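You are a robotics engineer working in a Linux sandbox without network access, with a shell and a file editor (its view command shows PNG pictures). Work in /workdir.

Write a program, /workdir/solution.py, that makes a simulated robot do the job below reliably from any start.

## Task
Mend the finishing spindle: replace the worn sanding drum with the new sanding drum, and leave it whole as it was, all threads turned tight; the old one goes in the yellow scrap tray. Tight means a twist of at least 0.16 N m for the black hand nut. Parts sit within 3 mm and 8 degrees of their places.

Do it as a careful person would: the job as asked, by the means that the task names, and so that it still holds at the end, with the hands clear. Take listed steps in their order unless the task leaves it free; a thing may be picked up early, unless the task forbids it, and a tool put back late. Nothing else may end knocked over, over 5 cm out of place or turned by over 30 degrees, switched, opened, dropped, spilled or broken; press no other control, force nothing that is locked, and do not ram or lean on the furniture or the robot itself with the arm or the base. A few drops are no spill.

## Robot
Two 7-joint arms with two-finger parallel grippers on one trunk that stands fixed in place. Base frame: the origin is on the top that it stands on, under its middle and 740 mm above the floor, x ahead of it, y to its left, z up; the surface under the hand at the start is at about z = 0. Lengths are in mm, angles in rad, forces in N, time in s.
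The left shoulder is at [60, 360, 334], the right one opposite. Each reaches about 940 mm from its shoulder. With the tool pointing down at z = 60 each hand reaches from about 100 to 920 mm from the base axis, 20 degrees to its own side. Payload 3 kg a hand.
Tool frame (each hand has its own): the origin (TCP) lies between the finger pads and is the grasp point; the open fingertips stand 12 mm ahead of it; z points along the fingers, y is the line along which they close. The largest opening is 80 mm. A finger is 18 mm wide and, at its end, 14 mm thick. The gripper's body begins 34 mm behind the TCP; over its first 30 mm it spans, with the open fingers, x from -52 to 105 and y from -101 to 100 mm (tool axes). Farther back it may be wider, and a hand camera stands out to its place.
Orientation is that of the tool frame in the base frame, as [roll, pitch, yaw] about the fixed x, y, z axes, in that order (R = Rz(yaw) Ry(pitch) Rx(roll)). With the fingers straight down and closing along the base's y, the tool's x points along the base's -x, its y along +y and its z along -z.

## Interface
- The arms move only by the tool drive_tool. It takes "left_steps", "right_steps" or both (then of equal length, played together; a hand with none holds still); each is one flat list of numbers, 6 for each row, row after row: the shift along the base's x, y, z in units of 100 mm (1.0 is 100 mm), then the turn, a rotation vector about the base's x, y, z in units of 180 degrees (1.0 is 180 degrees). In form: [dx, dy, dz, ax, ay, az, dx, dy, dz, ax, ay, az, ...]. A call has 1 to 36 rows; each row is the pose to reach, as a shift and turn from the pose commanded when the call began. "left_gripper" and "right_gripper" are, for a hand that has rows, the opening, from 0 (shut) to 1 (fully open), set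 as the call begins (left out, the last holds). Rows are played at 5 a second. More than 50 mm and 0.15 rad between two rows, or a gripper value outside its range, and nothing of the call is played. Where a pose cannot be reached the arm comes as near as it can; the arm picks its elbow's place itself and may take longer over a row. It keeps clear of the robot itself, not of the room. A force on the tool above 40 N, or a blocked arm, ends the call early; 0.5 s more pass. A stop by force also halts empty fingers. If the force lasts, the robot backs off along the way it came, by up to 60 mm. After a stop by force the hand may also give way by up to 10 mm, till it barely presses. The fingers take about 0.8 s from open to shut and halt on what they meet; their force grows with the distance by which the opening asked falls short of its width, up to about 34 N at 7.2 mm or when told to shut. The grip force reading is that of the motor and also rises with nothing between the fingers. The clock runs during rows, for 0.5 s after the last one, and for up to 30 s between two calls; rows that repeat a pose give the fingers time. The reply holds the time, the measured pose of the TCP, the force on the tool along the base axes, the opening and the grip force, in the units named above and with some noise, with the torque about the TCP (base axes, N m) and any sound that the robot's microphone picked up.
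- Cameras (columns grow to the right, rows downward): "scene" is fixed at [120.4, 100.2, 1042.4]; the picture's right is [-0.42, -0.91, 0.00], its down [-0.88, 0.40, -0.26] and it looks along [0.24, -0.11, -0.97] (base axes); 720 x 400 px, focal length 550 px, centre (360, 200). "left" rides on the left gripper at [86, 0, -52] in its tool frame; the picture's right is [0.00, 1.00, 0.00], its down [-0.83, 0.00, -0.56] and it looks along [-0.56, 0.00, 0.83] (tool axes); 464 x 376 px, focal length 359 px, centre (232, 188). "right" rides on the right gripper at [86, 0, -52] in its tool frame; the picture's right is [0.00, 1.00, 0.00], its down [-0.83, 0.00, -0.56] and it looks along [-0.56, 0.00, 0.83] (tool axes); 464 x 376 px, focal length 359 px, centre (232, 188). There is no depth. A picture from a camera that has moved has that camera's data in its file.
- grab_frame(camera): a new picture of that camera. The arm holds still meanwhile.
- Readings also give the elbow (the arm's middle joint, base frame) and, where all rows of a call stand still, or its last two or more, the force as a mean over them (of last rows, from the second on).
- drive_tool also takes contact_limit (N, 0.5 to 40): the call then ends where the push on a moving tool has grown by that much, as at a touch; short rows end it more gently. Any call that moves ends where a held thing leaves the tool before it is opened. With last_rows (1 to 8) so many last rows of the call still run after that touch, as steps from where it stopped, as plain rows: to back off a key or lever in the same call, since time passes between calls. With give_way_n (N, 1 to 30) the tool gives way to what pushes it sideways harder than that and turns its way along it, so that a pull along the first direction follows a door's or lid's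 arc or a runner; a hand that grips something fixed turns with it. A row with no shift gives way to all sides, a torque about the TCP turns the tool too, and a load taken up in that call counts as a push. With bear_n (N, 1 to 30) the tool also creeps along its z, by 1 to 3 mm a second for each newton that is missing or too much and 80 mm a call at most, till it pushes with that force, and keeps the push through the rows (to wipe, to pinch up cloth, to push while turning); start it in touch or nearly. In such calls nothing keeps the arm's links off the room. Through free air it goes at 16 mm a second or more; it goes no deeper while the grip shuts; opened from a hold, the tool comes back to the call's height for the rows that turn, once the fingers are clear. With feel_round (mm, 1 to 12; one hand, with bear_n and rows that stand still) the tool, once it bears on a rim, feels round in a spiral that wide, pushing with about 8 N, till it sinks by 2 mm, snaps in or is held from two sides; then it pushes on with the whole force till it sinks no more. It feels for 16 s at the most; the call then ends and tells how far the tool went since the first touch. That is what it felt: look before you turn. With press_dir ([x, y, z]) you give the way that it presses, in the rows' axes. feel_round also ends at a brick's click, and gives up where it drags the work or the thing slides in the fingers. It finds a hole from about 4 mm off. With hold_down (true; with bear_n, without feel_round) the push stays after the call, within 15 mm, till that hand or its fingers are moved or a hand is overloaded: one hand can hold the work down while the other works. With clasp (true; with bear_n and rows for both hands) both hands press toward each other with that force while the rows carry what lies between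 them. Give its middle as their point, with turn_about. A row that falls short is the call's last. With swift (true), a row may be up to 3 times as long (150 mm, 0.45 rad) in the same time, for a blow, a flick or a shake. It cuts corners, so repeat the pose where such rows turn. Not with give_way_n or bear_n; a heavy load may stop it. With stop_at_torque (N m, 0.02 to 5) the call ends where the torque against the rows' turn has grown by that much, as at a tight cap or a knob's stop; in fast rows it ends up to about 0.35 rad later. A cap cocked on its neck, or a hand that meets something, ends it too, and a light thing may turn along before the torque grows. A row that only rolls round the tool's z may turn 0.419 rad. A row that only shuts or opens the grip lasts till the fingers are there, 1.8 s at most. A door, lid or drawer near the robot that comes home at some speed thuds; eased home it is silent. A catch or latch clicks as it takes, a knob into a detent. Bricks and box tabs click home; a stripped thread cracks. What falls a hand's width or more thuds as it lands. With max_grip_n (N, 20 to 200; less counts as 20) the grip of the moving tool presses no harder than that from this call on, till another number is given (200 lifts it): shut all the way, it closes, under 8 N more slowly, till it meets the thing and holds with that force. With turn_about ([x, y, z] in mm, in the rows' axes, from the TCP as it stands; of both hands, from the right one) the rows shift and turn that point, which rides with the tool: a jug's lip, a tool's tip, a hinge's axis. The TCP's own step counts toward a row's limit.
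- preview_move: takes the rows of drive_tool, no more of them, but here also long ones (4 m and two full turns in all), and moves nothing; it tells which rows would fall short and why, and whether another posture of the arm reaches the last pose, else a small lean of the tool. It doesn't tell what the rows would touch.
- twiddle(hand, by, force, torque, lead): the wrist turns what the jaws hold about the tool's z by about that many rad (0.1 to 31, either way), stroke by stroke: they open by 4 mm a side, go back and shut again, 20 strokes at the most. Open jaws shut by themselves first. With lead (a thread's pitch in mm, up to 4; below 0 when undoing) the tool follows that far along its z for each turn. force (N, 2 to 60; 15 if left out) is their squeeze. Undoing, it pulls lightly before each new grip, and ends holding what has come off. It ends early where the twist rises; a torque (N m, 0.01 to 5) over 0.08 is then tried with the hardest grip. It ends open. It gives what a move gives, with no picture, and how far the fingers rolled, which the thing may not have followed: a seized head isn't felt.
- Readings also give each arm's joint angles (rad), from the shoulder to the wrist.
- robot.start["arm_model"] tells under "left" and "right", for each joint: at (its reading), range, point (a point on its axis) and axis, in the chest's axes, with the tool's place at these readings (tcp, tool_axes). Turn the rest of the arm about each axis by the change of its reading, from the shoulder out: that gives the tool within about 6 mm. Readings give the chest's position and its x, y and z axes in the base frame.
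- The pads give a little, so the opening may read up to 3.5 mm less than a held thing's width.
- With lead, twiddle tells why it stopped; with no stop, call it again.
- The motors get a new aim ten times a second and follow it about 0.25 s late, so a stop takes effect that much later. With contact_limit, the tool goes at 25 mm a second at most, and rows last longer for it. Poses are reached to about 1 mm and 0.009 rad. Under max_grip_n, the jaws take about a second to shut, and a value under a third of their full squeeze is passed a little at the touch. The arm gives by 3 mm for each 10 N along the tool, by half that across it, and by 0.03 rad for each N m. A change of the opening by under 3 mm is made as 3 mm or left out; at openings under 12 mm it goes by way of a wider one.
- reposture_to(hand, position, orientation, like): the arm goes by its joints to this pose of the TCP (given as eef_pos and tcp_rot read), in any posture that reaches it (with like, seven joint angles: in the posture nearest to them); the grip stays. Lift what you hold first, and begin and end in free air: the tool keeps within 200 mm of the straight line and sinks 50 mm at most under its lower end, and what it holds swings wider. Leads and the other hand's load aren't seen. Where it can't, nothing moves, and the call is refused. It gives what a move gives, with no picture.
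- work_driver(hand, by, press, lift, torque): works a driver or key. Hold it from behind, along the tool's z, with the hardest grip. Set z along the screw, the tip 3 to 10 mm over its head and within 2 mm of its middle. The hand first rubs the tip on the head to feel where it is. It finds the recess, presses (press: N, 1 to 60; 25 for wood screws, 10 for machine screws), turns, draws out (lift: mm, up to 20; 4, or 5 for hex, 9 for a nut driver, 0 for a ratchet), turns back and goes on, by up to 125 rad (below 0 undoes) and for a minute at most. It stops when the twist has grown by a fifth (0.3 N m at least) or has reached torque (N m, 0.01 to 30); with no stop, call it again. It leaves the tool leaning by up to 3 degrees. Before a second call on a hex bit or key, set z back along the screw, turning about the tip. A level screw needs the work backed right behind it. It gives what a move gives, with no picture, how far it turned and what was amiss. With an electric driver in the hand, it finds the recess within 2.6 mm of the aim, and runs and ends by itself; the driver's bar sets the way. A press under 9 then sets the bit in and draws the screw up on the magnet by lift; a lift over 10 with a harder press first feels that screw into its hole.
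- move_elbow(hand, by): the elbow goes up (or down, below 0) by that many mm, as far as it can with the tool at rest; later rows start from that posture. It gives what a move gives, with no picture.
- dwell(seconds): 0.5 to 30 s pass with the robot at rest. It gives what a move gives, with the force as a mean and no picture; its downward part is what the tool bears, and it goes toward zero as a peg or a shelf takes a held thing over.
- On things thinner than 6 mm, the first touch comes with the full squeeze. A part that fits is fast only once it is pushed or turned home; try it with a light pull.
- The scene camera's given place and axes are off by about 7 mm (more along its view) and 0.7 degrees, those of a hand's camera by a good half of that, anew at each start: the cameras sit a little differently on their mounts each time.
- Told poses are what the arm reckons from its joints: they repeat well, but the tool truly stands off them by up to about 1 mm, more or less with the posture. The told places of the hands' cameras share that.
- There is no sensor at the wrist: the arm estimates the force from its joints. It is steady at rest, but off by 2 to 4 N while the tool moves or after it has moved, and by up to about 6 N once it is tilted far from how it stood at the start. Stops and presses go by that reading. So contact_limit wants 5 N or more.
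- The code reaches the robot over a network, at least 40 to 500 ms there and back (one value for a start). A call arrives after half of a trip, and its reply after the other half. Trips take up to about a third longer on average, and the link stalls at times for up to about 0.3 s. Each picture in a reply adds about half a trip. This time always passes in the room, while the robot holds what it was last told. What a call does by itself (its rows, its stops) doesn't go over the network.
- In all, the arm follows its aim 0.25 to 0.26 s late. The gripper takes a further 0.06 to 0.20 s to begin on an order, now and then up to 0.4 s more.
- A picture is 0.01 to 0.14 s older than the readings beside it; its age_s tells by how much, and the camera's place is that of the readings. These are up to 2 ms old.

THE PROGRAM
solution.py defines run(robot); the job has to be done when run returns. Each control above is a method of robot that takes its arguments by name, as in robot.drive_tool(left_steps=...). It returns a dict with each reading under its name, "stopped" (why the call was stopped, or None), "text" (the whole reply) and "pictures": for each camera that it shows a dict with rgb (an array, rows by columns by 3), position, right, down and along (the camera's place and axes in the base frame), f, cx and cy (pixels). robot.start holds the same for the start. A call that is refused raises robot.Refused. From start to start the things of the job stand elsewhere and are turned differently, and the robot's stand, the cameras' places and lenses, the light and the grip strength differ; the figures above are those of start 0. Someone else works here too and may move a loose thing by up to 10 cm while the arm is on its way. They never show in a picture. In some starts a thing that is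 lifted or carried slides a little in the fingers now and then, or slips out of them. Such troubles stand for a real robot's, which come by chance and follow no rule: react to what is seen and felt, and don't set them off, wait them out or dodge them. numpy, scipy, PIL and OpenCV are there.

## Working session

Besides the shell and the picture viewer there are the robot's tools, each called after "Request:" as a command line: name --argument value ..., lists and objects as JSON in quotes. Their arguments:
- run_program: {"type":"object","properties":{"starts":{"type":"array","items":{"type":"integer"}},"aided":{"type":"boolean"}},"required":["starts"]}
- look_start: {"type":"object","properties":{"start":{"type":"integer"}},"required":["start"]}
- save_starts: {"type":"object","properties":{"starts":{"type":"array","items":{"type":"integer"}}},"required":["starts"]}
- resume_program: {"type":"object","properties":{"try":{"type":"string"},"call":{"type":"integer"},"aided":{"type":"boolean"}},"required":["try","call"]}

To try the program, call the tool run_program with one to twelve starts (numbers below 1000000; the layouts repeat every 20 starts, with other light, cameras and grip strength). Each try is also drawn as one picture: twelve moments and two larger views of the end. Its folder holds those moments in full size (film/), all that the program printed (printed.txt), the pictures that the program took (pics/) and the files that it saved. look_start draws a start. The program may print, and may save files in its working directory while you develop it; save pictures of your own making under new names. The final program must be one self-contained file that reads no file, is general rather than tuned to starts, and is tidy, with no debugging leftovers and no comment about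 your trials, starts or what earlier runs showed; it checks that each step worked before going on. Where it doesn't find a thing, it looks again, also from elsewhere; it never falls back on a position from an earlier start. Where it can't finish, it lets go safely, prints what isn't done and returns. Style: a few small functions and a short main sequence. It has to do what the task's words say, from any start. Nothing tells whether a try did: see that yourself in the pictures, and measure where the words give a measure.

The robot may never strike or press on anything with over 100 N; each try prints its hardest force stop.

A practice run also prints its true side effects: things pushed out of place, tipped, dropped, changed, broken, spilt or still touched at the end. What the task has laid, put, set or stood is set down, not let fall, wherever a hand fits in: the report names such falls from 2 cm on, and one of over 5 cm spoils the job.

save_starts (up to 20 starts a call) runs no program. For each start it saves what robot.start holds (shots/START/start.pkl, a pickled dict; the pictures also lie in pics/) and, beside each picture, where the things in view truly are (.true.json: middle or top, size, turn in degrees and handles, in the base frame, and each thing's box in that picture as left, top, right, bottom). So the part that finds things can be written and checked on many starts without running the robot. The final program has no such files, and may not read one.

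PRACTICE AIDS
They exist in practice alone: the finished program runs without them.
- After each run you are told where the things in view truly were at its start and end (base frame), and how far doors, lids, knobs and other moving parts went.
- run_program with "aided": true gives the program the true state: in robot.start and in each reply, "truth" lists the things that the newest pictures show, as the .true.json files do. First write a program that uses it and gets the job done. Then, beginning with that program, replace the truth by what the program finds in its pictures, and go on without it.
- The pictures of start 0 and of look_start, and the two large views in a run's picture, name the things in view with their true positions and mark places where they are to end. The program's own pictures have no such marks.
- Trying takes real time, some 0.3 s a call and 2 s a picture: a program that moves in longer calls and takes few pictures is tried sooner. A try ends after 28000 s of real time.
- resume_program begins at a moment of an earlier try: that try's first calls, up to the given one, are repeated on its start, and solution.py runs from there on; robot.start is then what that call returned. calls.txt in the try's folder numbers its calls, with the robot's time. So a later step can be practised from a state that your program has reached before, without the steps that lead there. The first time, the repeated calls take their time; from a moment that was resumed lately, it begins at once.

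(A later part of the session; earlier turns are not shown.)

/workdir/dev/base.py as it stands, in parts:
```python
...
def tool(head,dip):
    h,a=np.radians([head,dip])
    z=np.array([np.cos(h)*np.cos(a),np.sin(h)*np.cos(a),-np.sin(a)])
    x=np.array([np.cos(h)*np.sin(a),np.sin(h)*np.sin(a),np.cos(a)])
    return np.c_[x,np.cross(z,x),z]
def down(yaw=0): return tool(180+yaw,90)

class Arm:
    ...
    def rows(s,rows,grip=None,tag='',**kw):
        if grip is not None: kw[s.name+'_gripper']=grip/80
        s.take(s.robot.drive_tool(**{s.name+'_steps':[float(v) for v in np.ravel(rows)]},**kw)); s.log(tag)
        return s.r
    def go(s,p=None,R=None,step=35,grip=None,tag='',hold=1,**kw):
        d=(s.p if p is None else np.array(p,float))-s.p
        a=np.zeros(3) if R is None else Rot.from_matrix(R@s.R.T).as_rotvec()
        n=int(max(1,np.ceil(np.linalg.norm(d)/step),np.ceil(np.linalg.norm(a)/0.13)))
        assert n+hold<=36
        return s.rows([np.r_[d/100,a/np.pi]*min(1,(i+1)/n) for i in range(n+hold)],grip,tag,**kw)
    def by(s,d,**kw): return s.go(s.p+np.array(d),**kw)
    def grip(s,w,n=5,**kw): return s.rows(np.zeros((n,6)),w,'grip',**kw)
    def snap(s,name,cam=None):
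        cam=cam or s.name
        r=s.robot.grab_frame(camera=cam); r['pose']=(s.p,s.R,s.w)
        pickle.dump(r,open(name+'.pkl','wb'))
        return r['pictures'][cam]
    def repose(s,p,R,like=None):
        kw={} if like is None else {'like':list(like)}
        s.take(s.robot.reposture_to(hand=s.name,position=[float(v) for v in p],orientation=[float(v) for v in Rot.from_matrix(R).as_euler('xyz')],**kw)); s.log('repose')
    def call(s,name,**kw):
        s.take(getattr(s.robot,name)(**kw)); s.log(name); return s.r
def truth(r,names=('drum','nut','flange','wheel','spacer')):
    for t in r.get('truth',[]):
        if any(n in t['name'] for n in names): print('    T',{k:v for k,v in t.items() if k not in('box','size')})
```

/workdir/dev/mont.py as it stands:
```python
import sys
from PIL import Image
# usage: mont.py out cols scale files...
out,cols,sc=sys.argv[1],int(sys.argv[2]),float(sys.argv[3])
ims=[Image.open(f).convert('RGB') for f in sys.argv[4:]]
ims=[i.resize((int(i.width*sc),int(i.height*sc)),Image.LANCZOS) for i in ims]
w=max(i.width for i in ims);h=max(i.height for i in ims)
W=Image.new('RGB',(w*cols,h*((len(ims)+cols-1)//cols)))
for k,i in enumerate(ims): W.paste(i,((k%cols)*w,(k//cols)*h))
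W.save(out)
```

Request:
resume_program --try "008_start0" --call 53 --aided true

```text
start 0: the program ran to its end; ended at 291 s after 28 calls; force stops 0; side effects: spindle worn is still touched; picture: runs/009_start0/film.png
truly, at the start (base frame, mm): new sanding drum middle [296.0, -122.0, 29.0], turned -14.0 degrees; polishing brush wheel middle [370.0, 60.0, 104.0], turned -90.0 degrees; steel flange middle [370.0, 60.0, 126.0], turned -90.0 degrees; black hand nut middle [370.0, 60.0, 141.0], turned -90.0 degrees; scrap tray top [425.0, -115.0, 16.0], turned -90.0 degrees; spindle leaflet middle [630.0, 60.0, 133.0], turned -90.0 degrees; orange buffing cloth middle [486.0, -369.0, 15.0], its own corners [[435.0, -349.0, 1.0], [372.0, -402.0, 12.0], [586.0, -337.0, 1.0], [544.0, -268.0, 1.0]], 30% lying open; yellow scrap tray middle [425.0, -115.0, 25.0], turned -90.0 degrees; blue work t-shirt middle [482.0, 543.0, 44.0], its own corners (two of the hem, then the upper outer ends) [[388.0, 535.0, 4.0], [492.0, 562.0, 2.0], [401.0, 414.0, 12.0], [413.0, 602.0, 1.0]], the middle of its top edge [592.0, 511.0, 4.0], 12% lying open
truly, at the end (base frame, mm): new sanding drum middle [296.0, -122.0, 29.0], turned -14.0 degrees; polishing brush wheel middle [286.0, 221.0, 30.0], turned -90.0 degrees; worn sanding drum middle [370.0, 60.0, 55.0], turned -90.0 degrees; scrap tray top [425.0, -115.0, 16.0], turned -90.0 degrees; spindle stand middle [370.0, 60.0, 77.0], turned -90.0 degrees; spindle board middle [370.0, 60.0, 6.0], turned -90.0 degrees; yellow scrap tray middle [425.0, -115.0, 25.0], turned -90.0 degrees; spindle leaflet middle [630.0, 60.0, 133.0], turned -90.0 degrees; orange buffing cloth middle [486.0, -369.0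, 15.0], its own corners [[435.0, -349.0, 1.0], [372.0, -402.0, 12.0], [586.0, -337.0, 1.0], [544.0, -268.0, 1.0]], 30% lying open
.61] F=[ 0.2  1.  -0.1] T=[-0.21 -0.21 -0.2 ] w=50.4 gf=0.0 q=[-1.72 -0.55  1.96  2.72  1.77  1.35  0.34] stop=None []
    T {'name': 'brass spacer', 'centre': [390.0, 167.0, 19.0], 'yaw': -90.0, 'tilt': 0, 'foot_top_z': [12.0, 26.0]}
    T {'name': 'worn sanding drum', 'centre': [370.0, 60.0, 55.0], 'yaw': -90.0, 'tilt': 0, 'foot_top_z': [38.0, 72.0]}
[] t=272.6 left p=[369.8 120.6 100.8] z=[-0.   -0.79 -0.62] F=[ 1.1  0.8 -0.1] T=[-0.15  0.02 -0.28] w=79.9 gf=0.2 q=[-1.42 -0.38  1.88  2.76  1.87  1.14  0.44] stop=None []
    T {'name': 'worn sanding drum', 'centre': [370.0, 60.0, 55.0], 'yaw': -90.0, 'tilt': 0, 'foot_top_z': [38.0, 72.0]}
[] t=275.1 left p=[370.2  99.6  69.4] z=[ 0.   -0.79 -0.62] F=[ 0.2  1.7 -0.6] T=[-0.33 -0.01 -0.24] w=79.9 gf=0.0 q=[-1.51 -0.53  2.06  2.71  2.01  1.23  0.42] stop=None []
[] t=277.4 left p=[369.8  62.6  62.4] z=[-0.   -0.79 -0.61] F=[ 0.5  0.5 -0.4] T=[-0.25  0.1  -0.08] w=79.9 gf=0.0 q=[-1.51 -0.56  2.15  2.65  2.09  1.2   0.46] stop=None []
[] t=278.3 left p=[370.2  63.3  62.3] z=[-0.   -0.79 -0.62] F=[ 0.8  0.4 -0.2] T=[-0.24  0.01 -0.11] w=79.9 gf=0.0 q=[-1.5  -0.56  2.14  2.65  2.09  1.19  0.46] stop=None []
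    T {'name': 'worn sanding drum', 'centre': [370.0, 60.0, 55.0], 'yaw': -90.0, 'tilt': 0, 'foot_top_z': [38.0, 72.0]}
[grip] t=281.1 left p=[370.2  63.2  62.3] z=[-0.   -0.79 -0.62] F=[ 0.9  0.3 -0.1] T=[-0.23  0.03 -0.11] w=53.1 gf=20.2 q=[-1.5  -0.56  2.14  2.65  2.09  1.19  0.46] stop=None []
    T {'name': 'worn sanding drum', 'centre': [370.0, 60.0, 55.0], 'yaw': -90.0, 'tilt': 0, 'foot_top_z': [38.0, 72.0]}
[] t=285.2 left p=[370.8  63.2 184.6] z=[-0.   -0.79 -0.62] F=[ 1.4  0.3 -1.8] T=[-0.13 -0.03 -0.16] w=53.1 gf=20.2 q=[-1.31  0.32  1.93  2.72  1.58  0.44  0.66] stop=None []
    T {'name': 'worn sanding drum', 'centre': [371.0, 60.0, 177.0], 'yaw': -90.0, 'tilt': 0, 'foot_top_z': [160.0, 194.0]}
[] t=291.3 left p=[369.6  63.3  62.2] z=[ 0.   -0.79 -0.61] F=[0.8 1.  0.4] T=[-0.13 -0.05  0.  ] w=53.1 gf=20.3 q=[-1.47 -0.58  2.11  2.66  2.11  1.22  0.47] stop=stopped in row 17 (left hand): the force on the tool changed by as much as was asked; the commanded pose now lies on the row's line, as far along as the tool got ["stopped in row 17 (left hand): the force on the tool changed by as much as was asked; the commanded pose now lies on the row's line, as far along as the tool got"]
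    T {'name': 'worn sanding drum', 'centre': [370.0, 60.0, 55.0], 'yaw': -90.0, 'tilt': 0, 'foot_top_z': [38.0, 72.0]}
```

```bash
cd /workdir; cat runs/009_start0/printed.txt | sed 's/q=\[[^]]*\]//; s/, .yaw.*tilt/ tilt/' | cut -c1-200; python3 dev/mont.py tmp/m.png 4 1 $(ls runs/009_start0/pics/*.png | grep -v 000_)
```

```text
[] t=253.4 left p=[370.2  99.7 100. ] z=[-0.   -0.79 -0.61] F=[1.4 0.5 0.7] T=[ 0.01 -0.14 -0.33] w=49.6 gf=0.1  stop=None []
[] t=255.0 left p=[370.5  80.5  89.4] z=[-0.   -0.79 -0.61] F=[1.6 0.3 0.8] T=[ 0.01  0.08 -0.21] w=49.6 gf=0.0  stop=None []
[] t=256.5 left p=[369.8  62.9  88.2] z=[ 0.   -0.78 -0.62] F=[ 1.1  0.8 -1. ] T=[-0.05 -0.01 -0.1 ] w=49.6 gf=0.1  stop=None []
[] t=257.5 left p=[369.7  63.   88.1] z=[ 0.   -0.79 -0.61] F=[ 1.1  1.1 -1.2] T=[-0.21 -0.07 -0.14] w=49.6 gf=0.1  stop=None []
    T {'name': 'brass spacer', 'centre': [370.0, 60.0, 79.0] tilt': 0, 'foot_top_z': [72.0, 86.0]}
    T {'name': 'worn sanding drum', 'centre': [370.0, 60.0, 55.0] tilt': 0, 'foot_top_z': [38.0, 72.0]}
[grip] t=260.1 left p=[369.7  63.   88. ] z=[ 0.   -0.79 -0.61] F=[ 1.3  1.1 -1.1] T=[-0.23 -0.06 -0.14] w=27.4 gf=20.5  stop=None []
    T {'name': 'brass spacer', 'centre': [370.0, 60.0, 79.0] tilt': 0, 'foot_top_z': [72.0, 86.0]}
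    T {'name': 'worn sanding drum', 'centre': [370.0, 60.0, 55.0] tilt': 0, 'foot_top_z': [38.0, 72.0]}
[] t=263.2 left p=[370.   62.8 175.3] z=[ 0.   -0.79 -0.61] F=[-0.4 -0.5 -0.4] T=[ 0.16 -0.36 -0.34] w=27.4 gf=20.1  stop=None []
    T {'name': 'brass spacer', 'centre': [370.0, 60.0, 166.0] tilt': 0, 'foot_top_z': [159.0, 173.0]}
    T {'name': 'worn sanding drum', 'centre': [370.0, 60.0, 55.0] tilt': 0, 'foot_top_z': [38.0, 72.0]}
[] t=265.0 left p=[389.8 169.9 175.3] z=[-0.   -0.78 -0.62] F=[ 0.4  0.4 -0.2] T=[-0.05 -0.23 -0.17] w=27.4 gf=20.5  stop=None []
[] t=266.6 left p=[390.5 170.1  39.4] z=[-0.   -0.79 -0.61] F=[-0.4  0.4 -0.7] T=[-0.21 -0.14  0.04] w=27.4 gf=20.3  stop=None []
[touch] t=267.7 left p=[389.9 170.4  38.4] z=[-0.01 -0.79 -0.62] F=[-0.2  0.7 -0.6] T=[-0.01 -0.03 -0.19] w=27.4 gf=20.3  stop=stopped in row 3 (left hand): the force on the tool changed by as much as
[grip] t=269.7 left p=[390.  170.5  38.6] z=[-0.01 -0.79 -0.62] F=[0.4 0.2 1.3] T=[ 0.07  0.07 -0.12] w=50.4 gf=0.0  stop=None []
    T {'name': 'brass spacer', 'centre': [390.0, 167.0, 19.0] tilt': 0, 'foot_top_z': [12.0, 26.0]}
    T {'name': 'worn sanding drum', 'centre': [370.0, 60.0, 55.0] tilt': 0, 'foot_top_z': [38.0, 72.0]}
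[] t=271.1 left p=[390.2 190.1  77.7] z=[-0.   -0.79 -0.61] F=[ 0.2  1.  -0.1] T=[-0.21 -0.21 -0.2 ] w=50.4 gf=0.0  stop=None []
    T {'name': 'brass spacer', 'centre': [390.0, 167.0, 19.0] tilt': 0, 'foot_top_z': [12.0, 26.0]}
    T {'name': 'worn sanding drum', 'centre': [370.0, 60.0, 55.0] tilt': 0, 'foot_top_z': [38.0, 72.0]}
[] t=272.6 left p=[369.8 120.6 100.8] z=[-0.   -0.79 -0.62] F=[ 1.1  0.8 -0.1] T=[-0.15  0.02 -0.28] w=79.9 gf=0.2  stop=None []
    T {'name': 'worn sanding drum', 'centre': [370.0, 60.0, 55.0] tilt': 0, 'foot_top_z': [38.0, 72.0]}
[] t=275.1 left p=[370.2  99.6  69.4] z=[ 0.   -0.79 -0.62] F=[ 0.2  1.7 -0.6] T=[-0.33 -0.01 -0.24] w=79.9 gf=0.0  stop=None []
[] t=277.4 left p=[369.8  62.6  62.4] z=[-0.   -0.79 -0.61] F=[ 0.5  0.5 -0.4] T=[-0.25  0.1  -0.08] w=79.9 gf=0.0  stop=None []
[] t=278.3 left p=[370.2  63.3  62.3] z=[-0.   -0.79 -0.62] F=[ 0.8  0.4 -0.2] T=[-0.24  0.01 -0.11] w=79.9 gf=0.0  stop=None []
    T {'name': 'worn sanding drum', 'centre': [370.0, 60.0, 55.0] tilt': 0, 'foot_top_z': [38.0, 72.0]}
[grip] t=281.1 left p=[370.2  63.2  62.3] z=[-0.   -0.79 -0.62] F=[ 0.9  0.3 -0.1] T=[-0.23  0.03 -0.11] w=53.1 gf=20.2  stop=None []
    T {'name': 'worn sanding drum', 'centre': [370.0, 60.0, 55.0] tilt': 0, 'foot_top_z': [38.0, 72.0]}
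[] t=285.2 left p=[370.8  63.2 184.6] z=[-0.   -0.79 -0.62] F=[ 1.4  0.3 -1.8] T=[-0.13 -0.03 -0.16] w=53.1 gf=20.2  stop=None []
    T {'name': 'worn sanding drum', 'centre': [371.0, 60.0, 177.0] tilt': 0, 'foot_top_z': [160.0, 194.0]}
[] t=291.3 left p=[369.6  63.3  62.2] z=[ 0.   -0.79 -0.61] F=[0.8 1.  0.4] T=[-0.13 -0.05  0.  ] w=53.1 gf=20.3  stop=stopped in row 17 (left hand): the force on the tool changed by as much as was as
    T {'name': 'worn sanding drum', 'centre': [370.0, 60.0, 55.0] tilt': 0, 'foot_top_z': [38.0, 72.0]}
```

View /workdir/tmp/m.png

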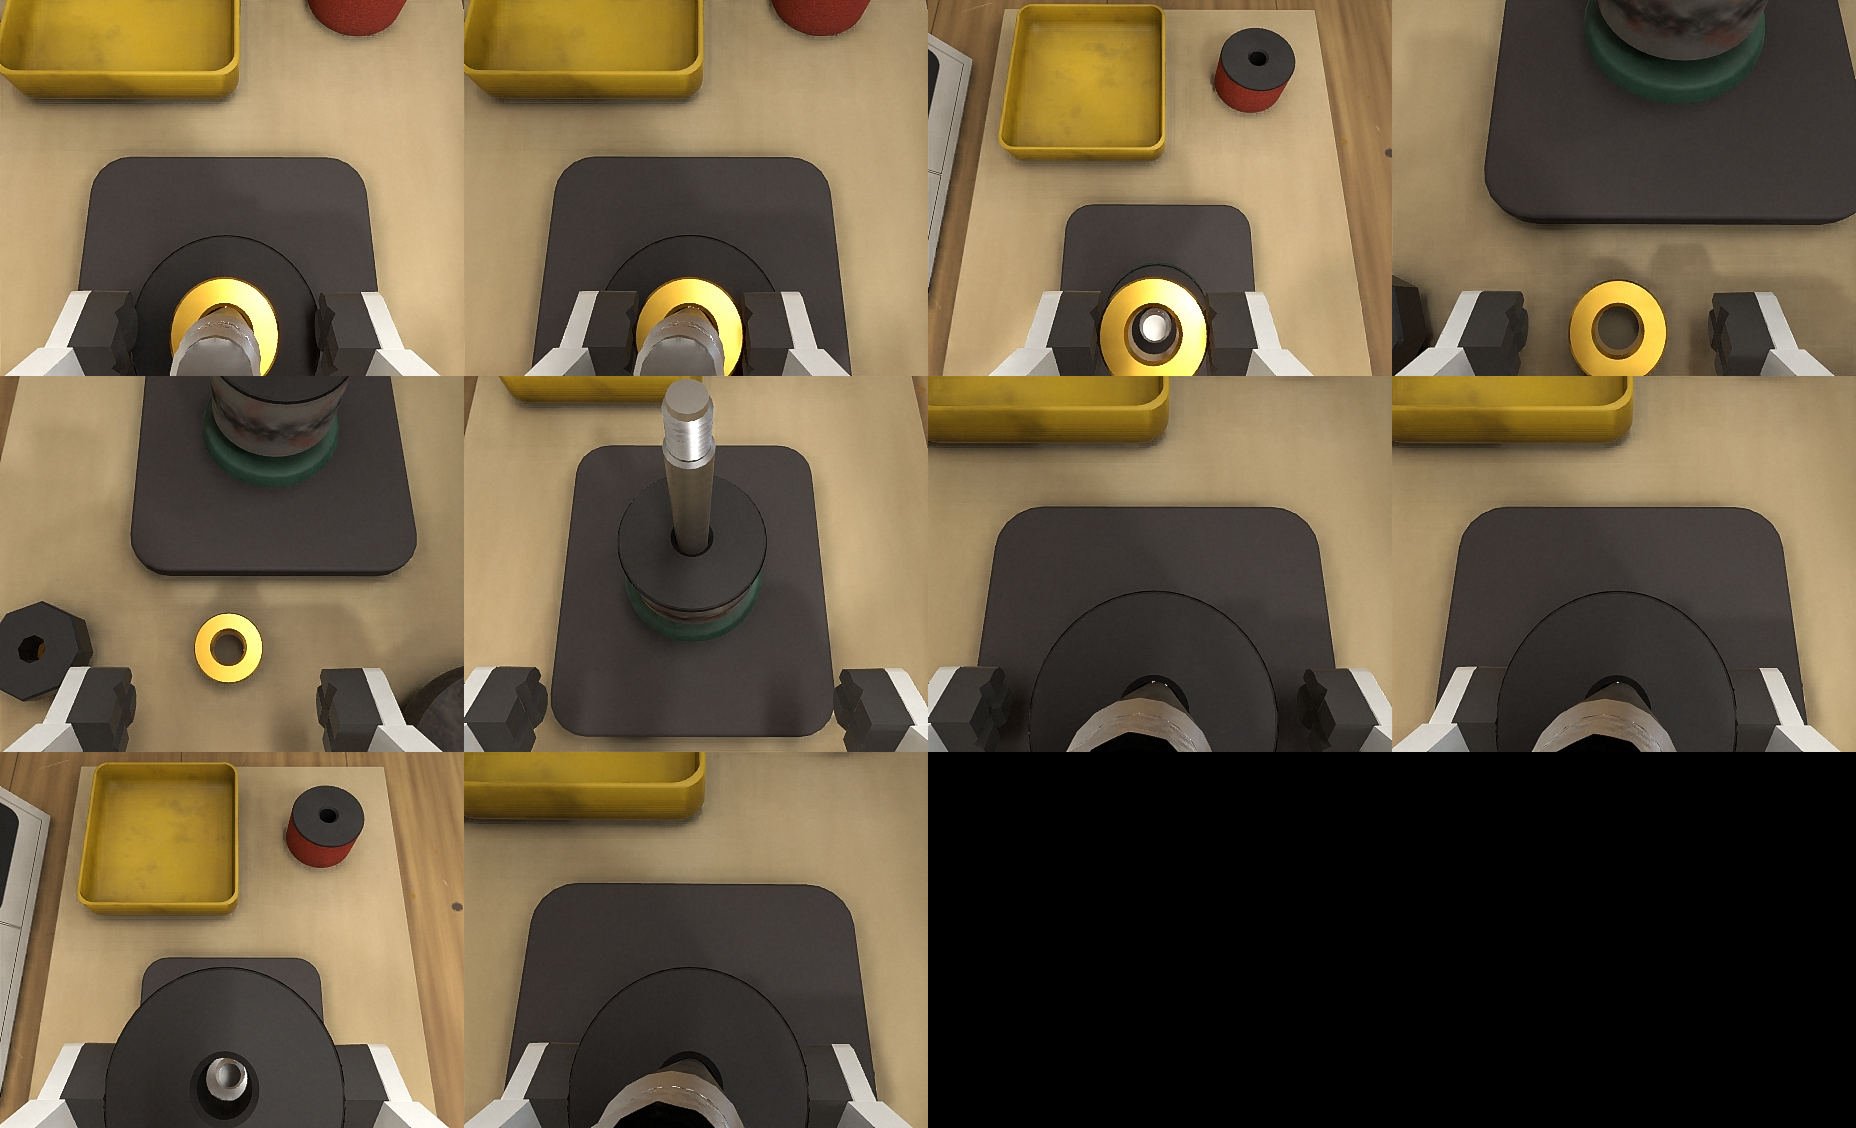

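```bash
cd /workdir; cat > dev/e6.py <<'E'
def run(robot):
    L,Rr=Arm(robot,'left'),Arm(robot,'right')
    S=np.array([370,60,0.])
    def see(n,cam=None):
        L.snap(n,cam); truth(pickle.load(open(n+'.pkl','rb')),('nut',))
    L.by([0,0,20]); L.go(S+[1.0,1.0,170],down());  L.go(S+[1.0,1.0,165],down()); see('a')
    L.by([0,0,-16],step=2,contact_limit=6,tag='touch'); see('b')
    L.call('dwell',seconds=1)
    for k in range(6):
        r=L.call('twiddle',hand='left',by=20,force=20,torque=0.25,lead=1.5)
        see('c')
        if r['stopped']: break
    L.grip(60); L.by([0,0,50]); see('d')
E
cat dev/base.py dev/e6.py > solution.py
```

```text
(no output)
```

Request:
resume_program --try "007_start0" --call 12 --aided true

```text
start 0: the program ran to its end; ended at 362 s after 16 calls; force stops 0; side effects: none; picture: runs/010_start0/film.png
truly, at the start (base frame, mm): new sanding drum middle [296.0, -122.0, 29.0], turned -14.0 degrees; polishing brush wheel middle [370.0, 60.0, 104.0], turned -90.0 degrees; steel flange middle [370.0, 60.0, 126.0], turned -90.0 degrees; black hand nut middle [370.0, 60.0, 141.0], turned -90.0 degrees; scrap tray top [425.0, -115.0, 16.0], turned -90.0 degrees; spindle leaflet middle [630.0, 60.0, 133.0], turned -90.0 degrees; orange buffing cloth middle [486.0, -369.0, 15.0], its own corners [[435.0, -349.0, 1.0], [372.0, -402.0, 12.0], [586.0, -337.0, 1.0], [544.0, -268.0, 1.0]], 30% lying open; yellow scrap tray middle [425.0, -115.0, 25.0], turned -90.0 degrees; blue work t-shirt middle [482.0, 543.0, 44.0], its own corners (two of the hem, then the upper outer ends) [[388.0, 535.0, 4.0], [492.0, 562.0, 2.0], [401.0, 414.0, 12.0], [413.0, 602.0, 1.0]], the middle of its top edge [592.0, 511.0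, 4.0], 12% lying open
truly, at the end (base frame, mm): new sanding drum middle [296.0, -122.0, 29.0], turned -14.0 degrees; polishing brush wheel middle [370.0, 61.0, 104.0], turned -90.0 degrees; steel flange middle [370.0, 61.0, 126.0], turned -90.0 degrees; black hand nut middle [370.0, 60.0, 141.0], turned -143.0 degrees; scrap tray top [425.0, -115.0, 16.0], turned -90.0 degrees; spindle stand middle [370.0, 60.0, 77.0], turned -90.0 degrees; spindle board middle [370.0, 60.0, 6.0], turned -90.0 degrees; yellow scrap tray middle [425.0, -115.0, 25.0], turned -90.0 degrees; spindle leaflet middle [630.0, 60.0, 133.0], turned -90.0 degrees; orange buffing cloth middle [486.0, -369.0, 15.0], its own corners [[435.0, -349.0, 1.0], [372.0, -402.0, 12.0], [586.0, -337.0, 1.0], [544.0, -268.0, 1.0]], 30% lying open
03  0.56  0.74] stop=None []
    T {'name': 'black hand nut', 'centre': [371.0, 61.0, 159.0], 'yaw': -92.0, 'tilt': 1, 'foot_top_z': [149.0, 170.0]}
[touch] t=200.7 left p=[370.9  60.2 156.6] z=[ 0.  0. -1.] F=[ 3.  -4.3 -3.1] T=[0.05 0.1  0.08] w=37.5 gf=20.0 q=[ 0.4  -0.02  0.37  2.62  0.02  0.54  0.75] stop=stopped in row 6 (left hand): the force on the tool changed by as much as was asked; the commanded pose now lies on the row's line, as far along as the tool got ["stopped in row 6 (left hand): the force on the tool changed by as much as was asked; the commanded pose now lies on the row's line, as far along as the tool got"]
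    T {'name': 'black hand nut', 'centre': [370.0, 60.0, 150.0], 'yaw': -89.0, 'tilt': 0, 'foot_top_z': [140.0, 160.0]}
[dwell] t=202.5 left p=[370.7  60.5 157.8] z=[-0. -0. -1.] F=[ 1.5 -2.6 -0.1] T=[0.01 0.07 0.07] w=37.5 gf=20.0 q=[ 0.4  -0.02  0.37  2.62  0.02  0.54  0.75] stop=None []
[twiddle] t=269.2 left p=[370.1  60.2 151.5] z=[-0.01 -0.01 -1.  ] F=[0.9 0.5 0.1] T=[ 0.06  0.08 -0.14] w=57.5 gf=0.1 q=[ 0.43 -0.01  0.34  2.63  0.03  0.52 -3.29] stop=None ['fingers rolled: 19.722', 'strokes: 7']
    T {'name': 'black hand nut', 'centre': [370.0, 60.0, 145.0], 'yaw': -140.0, 'tilt': 0, 'foot_top_z': [135.0, 155.0]}
[twiddle] t=332.0 left p=[369.9  60.3 146.3] z=[ 0.  0. -1.] F=[0.3 0.3 0.1] T=[-0.1  -0.11  0.01] w=57.5 gf=0.1 q=[ 0.38  0.01  0.39  2.63 -0.02  0.5  -3.25] stop=None ['fingers rolled: 15.708', 'strokes: 6']
    T {'name': 'black hand nut', 'centre': [370.0, 60.0, 141.0], 'yaw': 40.0, 'tilt': 0, 'foot_top_z': [131.0, 151.0]}
[twiddle] t=358.5 left p=[370.1  60.2 145.4] z=[ 0.  0. -1.] F=[0.3 0.9 0.4] T=[-0.12 -0.13 -0.29] w=57.0 gf=0.1 q=[ 0.38  0.01  0.39  2.63 -0.02  0.5  -2.2 ] stop=the twist at the wrist rose to the torque asked for ['fingers rolled: 2.356', 'strokes: 3', 'stopped: the twist at the wrist rose to the torque asked for']
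    T {'name': 'black hand nut', 'centre': [370.0, 60.0, 141.0], 'yaw': -143.0, 'tilt': 0, 'foot_top_z': [131.0, 151.0]}
[grip] t=360.2 left p=[370.   60.2 145.4] z=[ 0.  0. -1.] F=[0.2 0.9 0.3] T=[-0.13 -0.13 -0.29] w=60.1 gf=0.1 q=[ 0.38  0.01  0.39  2.63 -0.02  0.5  -2.2 ] stop=None []
[] t=361.4 left p=[370.   60.  195.6] z=[ 0.01  0.   -1.  ] F=[ 0.6  0.5 -0.1] T=[-0.11 -0.11 -0.15] w=60.1 gf=0.0 q=[ 0.39 -0.13  0.38  2.61  0.07  0.65 -2.27] stop=None []
    T {'name': 'black hand nut', 'centre': [370.0, 60.0, 141.0], 'yaw': -143.0, 'tilt': 0, 'foot_top_z': [131.0, 151.0]}
```

```bash
cd /workdir; cat runs/010_start0/printed.txt | sed 's/q=\[[^]]*\]//' | cut -c1-330
```

```text
[] t=195.6 left p=[369.6  60.  180.6] z=[ 0.   -0.01 -1.  ] F=[1.6 0.7 1. ] T=[ 0.05  0.14 -0.42] w=37.5 gf=20.5  stop=None []
[] t=197.8 left p=[371.7  60.8 170.1] z=[-0.  0. -1.] F=[0.  0.7 0.3] T=[-0.01 -0.04 -0.05] w=37.5 gf=19.7  stop=None []
[] t=198.8 left p=[370.9  61.2 164.9] z=[-0.  0. -1.] F=[0.3 0.7 0.5] T=[-0.03 -0.08 -0.11] w=37.5 gf=20.3  stop=None []
    T {'name': 'black hand nut', 'centre': [371.0, 61.0, 159.0], 'yaw': -92.0, 'tilt': 1, 'foot_top_z': [149.0, 170.0]}
[touch] t=200.7 left p=[370.9  60.2 156.6] z=[ 0.  0. -1.] F=[ 3.  -4.3 -3.1] T=[0.05 0.1  0.08] w=37.5 gf=20.0  stop=stopped in row 6 (left hand): the force on the tool changed by as much as was asked; the commanded pose now lies on the row's line, as far along as the tool got ["stopped in row 6 (left hand): the force on the to
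    T {'name': 'black hand nut', 'centre': [370.0, 60.0, 150.0], 'yaw': -89.0, 'tilt': 0, 'foot_top_z': [140.0, 160.0]}
[dwell] t=202.5 left p=[370.7  60.5 157.8] z=[-0. -0. -1.] F=[ 1.5 -2.6 -0.1] T=[0.01 0.07 0.07] w=37.5 gf=20.0  stop=None []
[twiddle] t=269.2 left p=[370.1  60.2 151.5] z=[-0.01 -0.01 -1.  ] F=[0.9 0.5 0.1] T=[ 0.06  0.08 -0.14] w=57.5 gf=0.1  stop=None ['fingers rolled: 19.722', 'strokes: 7']
    T {'name': 'black hand nut', 'centre': [370.0, 60.0, 145.0], 'yaw': -140.0, 'tilt': 0, 'foot_top_z': [135.0, 155.0]}
[twiddle] t=332.0 left p=[369.9  60.3 146.3] z=[ 0.  0. -1.] F=[0.3 0.3 0.1] T=[-0.1  -0.11  0.01] w=57.5 gf=0.1  stop=None ['fingers rolled: 15.708', 'strokes: 6']
    T {'name': 'black hand nut', 'centre': [370.0, 60.0, 141.0], 'yaw': 40.0, 'tilt': 0, 'foot_top_z': [131.0, 151.0]}
[twiddle] t=358.5 left p=[370.1  60.2 145.4] z=[ 0.  0. -1.] F=[0.3 0.9 0.4] T=[-0.12 -0.13 -0.29] w=57.0 gf=0.1  stop=the twist at the wrist rose to the torque asked for ['fingers rolled: 2.356', 'strokes: 3', 'stopped: the twist at the wrist rose to the torque asked for']
    T {'name': 'black hand nut', 'centre': [370.0, 60.0, 141.0], 'yaw': -143.0, 'tilt': 0, 'foot_top_z': [131.0, 151.0]}
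[grip] t=360.2 left p=[370.   60.2 145.4] z=[ 0.  0. -1.] F=[0.2 0.9 0.3] T=[-0.13 -0.13 -0.29] w=60.1 gf=0.1  stop=None []
[] t=361.4 left p=[370.   60.  195.6] z=[ 0.01  0.   -1.  ] F=[ 0.6  0.5 -0.1] T=[-0.11 -0.11 -0.15] w=60.1 gf=0.0  stop=None []
    T {'name': 'black hand nut', 'centre': [370.0, 60.0, 141.0], 'yaw': -143.0, 'tilt': 0, 'foot_top_z': [131.0, 151.0]}
```

```bash
cd /workdir; cat runs/010_start0/calls.txt | tail -7; cat > dev/e7.py <<'E'
def run(robot):
    L,Rr=Arm(robot,'left'),Arm(robot,'right')
    def yaw():
        return [t['yaw'] for t in robot.grab_frame(camera='left')['truth'] if 'nut' in t['name']]
    L.log=lambda tag:None
    def turn(a,tag):
        L.rows([[0,0,0,0,0,-a/np.pi]]*4); print(tag,'q7',L.q[6],'yaw',np.degrees(np.arctan2(L.R[1,1],L.R[0,1])).round(1),'Tz',L.T[2],'w',L.w,L.gf,yaw(),[l for l in L.r['text'].split('\n') if 'ound' in l or 'stop' in l])
    for k in range(2): turn(-0.04,'free-')
    for k in range(2): turn(0.04,'free+')
    L.grip(0,max_grip_n=200)
    turn(0,'gripped')
    for k in range(14): turn(0.04,'tight')
E
cat dev/base.py dev/e7.py > solution.py
```

```text
22 332.0 s twiddle
23 332.1 s grab_frame
24 358.5 s twiddle
25 358.6 s grab_frame
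26 360.2 s drive_tool
27 361.4 s drive_tool
28 361.5 s grab_frame
```

Request:
resume_program --try "010_start0" --call 25 --aided true

```text
start 0: the program ran to its end; ended at 390 s after 39 calls; force stops 0; side effects: spindle nut is still touched; picture: runs/011_start0/film.png
truly, at the start (base frame, mm): new sanding drum middle [296.0, -122.0, 29.0], turned -14.0 degrees; polishing brush wheel middle [370.0, 60.0, 104.0], turned -90.0 degrees; steel flange middle [370.0, 60.0, 126.0], turned -90.0 degrees; black hand nut middle [370.0, 60.0, 141.0], turned -90.0 degrees; scrap tray top [425.0, -115.0, 16.0], turned -90.0 degrees; spindle leaflet middle [630.0, 60.0, 133.0], turned -90.0 degrees; orange buffing cloth middle [486.0, -369.0, 15.0], its own corners [[435.0, -349.0, 1.0], [372.0, -402.0, 12.0], [586.0, -337.0, 1.0], [544.0, -268.0, 1.0]], 30% lying open; yellow scrap tray middle [425.0, -115.0, 25.0], turned -90.0 degrees; blue work t-shirt middle [482.0, 543.0, 44.0], its own corners (two of the hem, then the upper outer ends) [[388.0, 535.0, 4.0], [492.0, 562.0, 2.0], [401.0, 414.0, 12.0], [413.0, 602.0, 1.0]], the middle of its top edge [592.0, 511.0, 4.0], 12% lying open
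truly, at the end (base frame, mm): new sanding drum middle [296.0, -122.0, 29.0], turned -14.0 degrees; polishing brush wheel middle [370.0, 61.0, 104.0], turned -90.0 degrees; steel flange middle [370.0, 61.0, 126.0], turned -90.0 degrees; black hand nut middle [370.0, 60.0, 141.0], turned -143.0 degrees; worn sanding drum middle [370.0, 61.0, 55.0], turned -90.0 degrees; scrap tray top [425.0, -115.0, 16.0], turned -90.0 degrees; spindle stand middle [370.0, 60.0, 77.0], turned -90.0 degrees; spindle board middle [370.0, 60.0, 6.0], turned -90.0 degrees; yellow scrap tray middle [425.0, -115.0, 25.0], turned -90.0 degrees; spindle leaflet middle [630.0, 60.0, 133.0], turned -90.0 degrees; orange buffing cloth middle [486.0, -369.0, 15.0], its own corners [[435.0, -349.0, 1.0], [372.0, -402.0, 12.0], [586.0, -337.0, 1.0], [544.0, -268.0, 1.0]], 30% lying open
free- q7 -2.164 yaw -78.9 Tz -0.15 w 57.0 0.0 [-143.0] []
free- q7 -2.122 yaw -76.5 Tz -0.17 w 57.0 0.0 [-143.0] []
free+ q7 -2.159 yaw -78.5 Tz -0.12 w 57.0 0.1 [-143.0] []
free+ q7 -2.197 yaw -80.7 Tz -0.15 w 57.0 0.0 [-143.0] []
gripped q7 -2.197 yaw -80.7 Tz -0.14 w 35.6 33.7 [-143.0] []
tight q7 -2.22 yaw -82.0 Tz 0.69 w 35.8 34.3 [-143.0] []
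tight q7 -2.26 yaw -84.2 Tz 0.49 w 36.3 34.0 [-143.0] []
tight q7 -2.292 yaw -86.4 Tz 0.65 w 36.5 34.0 [-143.0] []
tight q7 -2.337 yaw -88.9 Tz 0.59 w 36.8 33.8 [-143.0] []
tight q7 -2.379 yaw -91.4 Tz 0.66 w 37.0 33.9 [-143.0] []
tight q7 -2.414 yaw -93.5 Tz 0.65 w 37.2 34.1 [-143.0] []
tight q7 -2.463 yaw -96.1 Tz 0.65 w 37.2 33.7 [-143.0] []
tight q7 -2.503 yaw -98.4 Tz 0.51 w 37.2 34.2 [-143.0] []
tight q7 -2.546 yaw -100.9 Tz 0.19 w 37.2 33.8 [-143.0] []
tight q7 -2.585 yaw -103.1 Tz 0.25 w 37.1 34.1 [-143.0] []
tight q7 -2.632 yaw -105.7 Tz 0.22 w 37.0 34.4 [-143.0] []
tight q7 -2.683 yaw -108.2 Tz 0.0 w 36.5 34.2 [-143.0] []
tight q7 -2.723 yaw -110.4 Tz 0.07 w 36.4 33.8 [-143.0] []
tight q7 -2.761 yaw -112.7 Tz 0.1 w 36.0 33.8 [-143.0] []
```

```bash
cd /workdir; cat > dev/a1.py <<'E'
import json
N={'nut':'black hand nut','flange':'steel flange','wheel':'polishing brush wheel','spacer':'brass spacer','worn':'worn sanding drum','new':'new sanding drum','tray':'yellow scrap tray'}
H={'nut':20,'flange':8,'wheel':36,'spacer':14,'worn':34,'new':34}
W={'nut':38,'flange':40,'wheel':42,'spacer':28,'worn':55,'new':55}
TOP={'nut':19,'flange':13.5,'wheel':39,'spacer':14,'worn':30,'new':30}
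SIDE={'spacer':16.5,'worn':28,'new':28}
SEAT={'nut':131,'flange':122,'wheel':86,'spacer':72,'worn':38,'new':38}
RS=tool(-100,38); BACK=np.array([np.cos(np.radians(80)),np.sin(np.radians(80)),0]); UP=np.array([0,0,1.])
SHOTS=[]
def run(robot):
    try: job(robot)
    finally:
        import cv2
        for s in SHOTS: s['rgb']=cv2.imencode('.png',s['rgb'])[1]
        pickle.dump(SHOTS,open('shots.pkl','wb'))
def job(robot):
    L,Rr=Arm(robot,'left'),Arm(robot,'right')
    def quiet(a):
        def log(tag):
            ex=[l for l in a.r['text'].split('\n') if not l.startswith(('left_','right_','chest','time','left joints','right joints','fingers rolled','strokes')) and 'changed by as much' not in l]
            if ex: print('   !',a.r['time'],a.name,tag,a.p,ex)
        a.log=log
    quiet(L);quiet(Rr)
    def see(a,tag,part=None):
        r=robot.grab_frame(camera=a.name); c=dict(r['pictures'][a.name]); c.update(tag=tag,part=part,arm=a.name,p=a.p,R=a.R,w=a.w,truth=r['truth']); SHOTS.append(c)
        T={k:t for t in r['truth'] for k in N if N[k]==t['name']}
        if part:
            t=T.get(part)
            print(a.r['time'],tag,part,'w',a.w,'gf',a.gf,'rel',None if t is None else (np.array(t['centre'])-a.p,t['tilt'],t['centre']))
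        return T
    def foot(t,k): return np.array(t['centre'])-UP*H[k]/2
    def move(a,p,R=None,**kw):
        a.go(p,R,**kw)
        if np.linalg.norm(a.p-p)>3 and not a.r['stopped']: print('   short',a.name,p,a.p,a.q)
    def exact(a,p,R):
        a.go(p,R)
        if np.linalg.norm(a.p-p)>.5:a.go(p,R)
    def travel(a,p,R,z=180,**kw):
        if np.linalg.norm((a.p-p)[:2])>60 or np.linalg.norm(Rot.from_matrix(R@a.R.T).as_rotvec())>.3:
            if a.p[2]<z-3: move(a,np.r_[a.p[:2],z])
            move(a,np.r_[p[:2],max(z,p[2])],R)
        move(a,p,R,**kw)
    def off(k,side): return UP*SIDE[k]+3*BACK if side else UP*TOP[k]
    def take(a,k,at,side,yaw=0,spindle=False):
        R=RS if side else down(yaw)
        for tr in range(3):
            g=at+off(k,side); op=min(80,W[k]+20)
            h=g+(BACK*55+UP*35 if spindle else BACK*20+UP*40) if side else g+UP*50
            travel(a,h,R,grip=op); T=see(a,'hover',k)
            if k not in T:
                move(a,np.r_[a.p[:2],220]); T=see(a,'search',k)
                if k not in T: raise SystemExit
            f=foot(T[k],k)
            if np.linalg.norm(f-at)>12: print('MOVED',k,at,f); at=f; spindle=spindle and np.linalg.norm((f-S)[:2])<5; continue
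            at=f; g=at+off(k,side)
            if side and spindle: move(a,g+BACK*45+UP*5,R)
            a.go(g,R,step=8,contact_limit=8)
            if a.r['stopped']: print('BLOCKED',a.p,g); 
            exact(a,g,R); a.grip(0,n=1,max_grip_n=40); see(a,'gripped',k)
            if abs(a.w-W[k])>4: print('MISSED'); a.grip(op); a.by(UP*50); continue
            if k=='nut' and spindle:
                for i in range(6):
                    if a.call('twiddle',hand=a.name,by=-20,force=20,torque=0.8,lead=-1.5)['stopped']: break
            a.go(np.r_[a.p[:2],(150 if spindle else at[2]+30)+off(k,side)[2]],step=10)
            T=see(a,'lifted',k)
            if abs(a.w-W[k])>4: 
                print('LOST'); a.grip(op); at=foot(T[k],k) if k in T else at; continue
            return
        raise SystemExit
    def put(a,k,at,side,yaw=0):
        R=RS if side else down(yaw)
        g=at+off(k,side); travel(a,g+UP*12,R,z=max(a.p[2],100) if abs(a.p[1]-S[1])<60 or (a.p[1]-S[1])*(g[1]-S[1])>0 else 185); see(a,'before put',k)
        if abs(a.w-W[k])>4: print('LOST in carry'); raise SystemExit
        a.by(-UP*22,step=3,contact_limit=6); print('   touch at',(a.p-g))
        a.grip(min(80,W[k]+20),n=1); a.by(UP*45); see(a,'put',k)
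    def thread(a,k,side):
        R=RS if side else down()
        g=S+UP*150+off(k,side); travel(a,g,R,z=g[2]); exact(a,g,R); T=see(a,'above',k)
        if abs(a.w-W[k])>4: print('LOST in carry'); raise SystemExit
        d=(np.array(T[k]['centre'])-S)*[1,1,0]
        if np.linalg.norm(d)>1.2: exact(a,a.p-d,R)
        z=(140 if k=='nut' else SEAT[k])+off(k,side)[2]
        a.go(np.r_[a.p[:2],z-8],step=5,contact_limit=7); print('   seat at',a.p[2]-z,a.F); see(a,'seated',k)
        if k=='nut':
            for i in range(6):
                if a.call('twiddle',hand=a.name,by=20,force=20,torque=0.3,lead=1.5)['stopped']: break
        a.grip(min(80,W[k]+20),n=1)
        if side: a.by(BACK*55+UP*10,step=15); a.by(UP*25)
        else: a.by(UP*50)
        see(a,'on',k)
    def away(a):
        s=1 if a is L else -1
        move(a,np.r_[a.p[:2],max(a.p[2],200)]); move(a,np.array([400,s*300+S[1],300]),down())
    move(L,np.array([430,380,340]),down())
    move(Rr,np.array([380,50,380]),tool(180,62)); T=see(Rr,'survey')
    S=np.array(T['nut']['centre'])*[1,1,0]
    new=foot(T['new'],'new') if 'new' in T else [foot(t,'new') for t in robot.start['truth'] if t['name']==N['new']][0]
    tray=S+[55,-175,16]
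    spot={'wheel':np.array([S[0]-114,np.clip(170,S[1],S[1]+222),12]),'flange':S+[-25,150,12],'nut':S+[-25,225,12],'spacer':S+[45,105,12],'worn':S+[45,180,12],'new':S+[45,180,12]}
    for y,z in ((0,260),(60,200),(-100,200)): move(Rr,S+UP*z,down(y)); see(Rr,'cal')
    for k in ('nut','flange','wheel'):
        take(Rr,k,S+UP*SEAT[k],0,spindle=True); put(Rr,k,spot[k],0)
    away(Rr)
    for y,z in ((0,260),(60,200),(-100,200)): move(L,S+UP*z,down(y)); see(L,'cal')
    move(L,S+BACK*90+UP*190,RS); see(L,'cal')
    for k in ('spacer','worn'):
        take(L,k,S+UP*SEAT[k],1,spindle=True); L.by(BACK*70); put(L,k,spot[k],1)
    take(L,'worn',spot['worn'],0)
    travel(L,tray+UP*170,down(),z=185); T=see(L,'tray','tray'); tray=np.r_[T['tray']['centre'][:2],16]
    put(L,'worn',tray,0)
    take(L,'new',new,0,yaw=-70); put(L,'new',spot['new'],0)
    for k in ('new','spacer'):
        take(L,k,spot[k],1); thread(L,k,1)
    away(L)
    for k in ('wheel','flange','nut'):
        take(Rr,k,spot[k],0); thread(Rr,k,0)
    away(Rr); print('DONE')
E
cat dev/base.py dev/a1.py | sed 's/raise SystemExit/raise KeyboardInterrupt/; s/    try: job(robot)/    try: job(robot)\n    except KeyboardInterrupt: print("GAVE UP")/' > solution.py
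```

```text
(no output)
```

Request:
run_program --starts '[0]' --aided true

```text
start 0: the program ran to its end; ended at 238 s after 59 calls; force stops 0; side effects: none; picture: runs/012_start0/film.png
truly, at the start (base frame, mm): new sanding drum middle [296.0, -122.0, 29.0], turned -14.0 degrees; polishing brush wheel middle [370.0, 60.0, 104.0], turned -90.0 degrees; steel flange middle [370.0, 60.0, 126.0], turned -90.0 degrees; black hand nut middle [370.0, 60.0, 141.0], turned -90.0 degrees; scrap tray top [425.0, -115.0, 16.0], turned -90.0 degrees; spindle leaflet middle [630.0, 60.0, 133.0], turned -90.0 degrees; orange buffing cloth middle [486.0, -369.0, 15.0], its own corners [[435.0, -349.0, 1.0], [372.0, -402.0, 12.0], [586.0, -337.0, 1.0], [544.0, -268.0, 1.0]], 30% lying open; yellow scrap tray middle [425.0, -115.0, 25.0], turned -90.0 degrees; blue work t-shirt middle [482.0, 543.0, 44.0], its own corners (two of the hem, then the upper outer ends) [[388.0, 535.0, 4.0], [492.0, 562.0, 2.0], [401.0, 414.0, 12.0], [413.0, 602.0, 1.0]], the middle of its top edge [592.0, 511.0, 4.0], 12% lying open
truly, at the end (base frame, mm): new sanding drum middle [296.0, -122.0, 29.0], turned -14.0 degrees; polishing brush wheel middle [370.0, 60.0, 104.0], turned -90.0 degrees; steel flange middle [370.0, 60.0, 126.0], turned -90.0 degrees; black hand nut middle [364.0, 207.0, 22.0], turned -45.0 degrees; worn sanding drum middle [370.0, 60.0, 55.0], turned -90.0 degrees; scrap tray top [425.0, -115.0, 16.0], turned -90.0 degrees; spindle stand middle [370.0, 60.0, 77.0], turned -90.0 degrees; spindle board middle [370.0, 60.0, 6.0], turned -90.0 degrees; blue work t-shirt middle [482.0, 543.0, 44.0], its own corners (two of the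 hem, then the upper outer ends) [[388.0, 535.0, 4.0], [492.0, 562.0, 2.0], [401.0, 414.0, 12.0], [413.0, 602.0, 1.0]], the middle of its top edge [592.0, 511.0, 4.0], 12% lying open; spindle leaflet middle [630.0, 60.0, 133.0], turned -90.0 degrees; yellow scrap tray middle [425.0, -115.0, 25.0], turned -90.0 degrees
 142.  238.7] [-0.1   1.71  1.89  1.94 -1.6   1.92 -3.64]
   ! 221.0 right  [356.6 142.  238.8] ['right hand out of reach, approached as far as the arm can: row 1 (row 1: joint 2, 7 at its end (1 is at the shoulder); short by 14.0 mm and 0.122 rad)']
   short right [370.   60.  185.5] [356.6 142.  238.8] [-0.1   1.71  1.89  1.94 -1.59  1.92 -3.64]
221.0 hover flange w 60.1 gf 0.1 rel (array([  13.4,  -82. , -112.8]), 0, [370.0, 60.0, 126.0])
   ! 221.9 right  [356.6 142.  238.8] ['right hand out of reach, approached as far as the arm can: row 1 (row 1: joint 2, 7 at its end (1 is at the shoulder); short by 8.0 mm and 0.052 rad)']
   ! 222.7 right  [356.7 142.  238.8] ['right hand out of reach, approached as far as the arm can: row 1 (row 1: joint 2, 7 at its end (1 is at the shoulder); short by 19.0 mm and 0.122 rad)']
   ! 223.5 right  [356.6 142.  238.8] ['right hand out of reach, approached as far as the arm can: row 1 (row 1: joint 2, 7 at its end (1 is at the shoulder); short by 19.0 mm and 0.122 rad)']
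224.9 gripped flange w 0.0 gf 25.5 rel (array([  13.3,  -82. , -112.7]), 0, [370.0, 60.0, 126.0])
MISSED
   ! 229.2 right  [355.9 140.6 287.4] ['right hand out of reach, approached as far as the arm can: row 1 (row 1: joint 2, 7 at its end (1 is at the shoulder); short by 18.0 mm and 0.122 rad)']
   short right [370.   60.  185.5] [355.9 140.6 287.4] [-0.04  1.72  2.02  1.9  -1.58  2.04 -3.64]
   ! 230.0 right  [356.  140.7 287.5] ['right hand out of reach, approached as far as the arm can: row 1 (row 1: joint 2, 7 at its end (1 is at the shoulder); short by 19.0 mm and 0.122 rad)']
   short right [370.   60.  185.5] [356.  140.7 287.5] [-0.04  1.72  2.02  1.9  -1.58  2.04 -3.64]
230.0 hover flange w 60.1 gf 0.1 rel (array([  14. ,  -80.7, -161.5]), 0, [370.0, 60.0, 126.0])
   ! 231.0 right  [354.8 139.2 286.5] ['right hand out of reach, approached as far as the arm can: row 1 (row 1: joint 2, 7 at its end (1 is at the shoulder); short by 6.0 mm and 0.035 rad)']
   ! 231.8 right  [354.9 139.2 286.5] ['right hand out of reach, approached as far as the arm can: row 1 (row 1: joint 2, 7 at its end (1 is at the shoulder); short by 24.0 mm and 0.122 rad)']
   ! 232.6 right  [354.9 139.2 286.5] ['right hand out of reach, approached as far as the arm can: row 1 (row 1: joint 2, 7 at its end (1 is at the shoulder); short by 24.0 mm and 0.122 rad)']
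233.9 gripped flange w 0.0 gf 26.4 rel (array([  15.1,  -79.2, -160.4]), 0, [370.0, 60.0, 126.0])
MISSED
GAVE UP
```

```bash
cd /workdir; python3 - <<'E'
s=open('dev/base.py').read()
old=s[s.index("    def go(s"):s.index("    def by(s")]
new='''    def go(s,p=None,R=None,step=35,grip=None,tag='',hold=1,**kw):
        d=(s.p if p is None else np.array(p,float))-s.p
        R=s.R if R is None else R
        z0,z1=s.R[:,2],R[:,2]
        ax=np.cross(z0,z1); sw=ax/max(np.linalg.norm(ax),1e-9)*np.arctan2(np.linalg.norm(ax),z0@z1)
        M=(Rot.from_rotvec(sw).as_matrix()@s.R).T@R
        tw=np.arctan2(M[1,0],M[0,0])
        m=s.robot.start['arm_model'][s.name]; sg=np.sign(np.dot(m['axis'][6],m['tool_axes'][2]))
        if abs(tw)>1:
            tw=min((tw,tw-np.sign(tw)*2*np.pi),key=lambda t:abs(s.q[6]+sg*t+0.6))
        n=int(max(1,np.ceil(np.linalg.norm(d)/step),np.ceil(np.hypot(np.linalg.norm(sw),tw)/0.14)))
        rows=[]
        for i in range(n+hold):
            f=min(1,(i+1)/n)
            rows.append(np.r_[d*f/100,(Rot.from_rotvec(sw*f)*Rot.from_rotvec(z0*tw*f)).as_rotvec()/np.pi])
        if len(rows)>36:
            p1=s.p+d; s.rows(rows[:30],grip,tag,**kw); return s.go(p1,R,step,grip,tag,hold,**kw)
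        return s.rows(rows,grip,tag,**kw)
'''
open('dev/base.py','w').write(s.replace(old,new))
E
cat > dev/mk.sh <<'E'
cat dev/base.py dev/a1.py | sed 's/raise SystemExit/raise KeyboardInterrupt/; s/    try: job(robot)/    try: job(robot)\n    except KeyboardInterrupt: print("GAVE UP")/' > solution.py
E
sh dev/mk.sh; head -12 runs/012_start0/printed.txt | cut -c1-250
```

```text
20.0 hover nut w 58.0 gf 0.0 rel (array([ -0.4,   0.7, -59.3]), 0, [370.0, 60.0, 141.0])
26.1 gripped nut w 37.2 gf 33.3 rel (array([ 0.1,  0.4, -8.8]), 0, [370.0, 60.0, 141.0])
   ! 200.9 right twiddle [370.3  59.6 165.5] ['stopped: it has come off its thread and is still held']
201.9 lifted nut w 37.1 gf 32.9 rel (array([ -0.3,   0.4, -10.3]), 1, [370.0, 60.0, 158.0])
   ! 204.0 right  [360.9 146.6 168.6] ['right hand out of reach, approached as far as the arm can: row 5 (row 5: joint 7 at its end (1 is at the shoulder); short by 16.0 mm and 0.087 rad)']
   short right [345.  285.  168.3] [360.9 146.6 168.6] [-0.17  1.51  1.63  1.96 -1.5   1.6  -3.64]
   ! 204.8 right  [360.3 147.1 168.3] ['right hand out of reach, approached as far as the arm can: row 1 (row 1: joint 7 at its end (1 is at the shoulder); short by 26.0 mm and 0.122 rad)']
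   short right [345. 285.  43.] [360.3 147.1 168.3] [-0.16  1.63  1.69  1.96 -1.58  1.7  -3.64]
204.8 before put nut w 37.1 gf 32.9 rel (array([ -0.3,  -0.1, -10.3]), 1, [360.0, 147.0, 158.0])
   touch at [  15.7 -138.   115.2]
   ! 208.4 right grip [360.7 147.  146.2] ['heard: thud']
209.6 put nut w 58.1 gf 0.1 rel (array([   4.4,   59.8, -168.8]), 180, [364.0, 207.0, 22.0])
```

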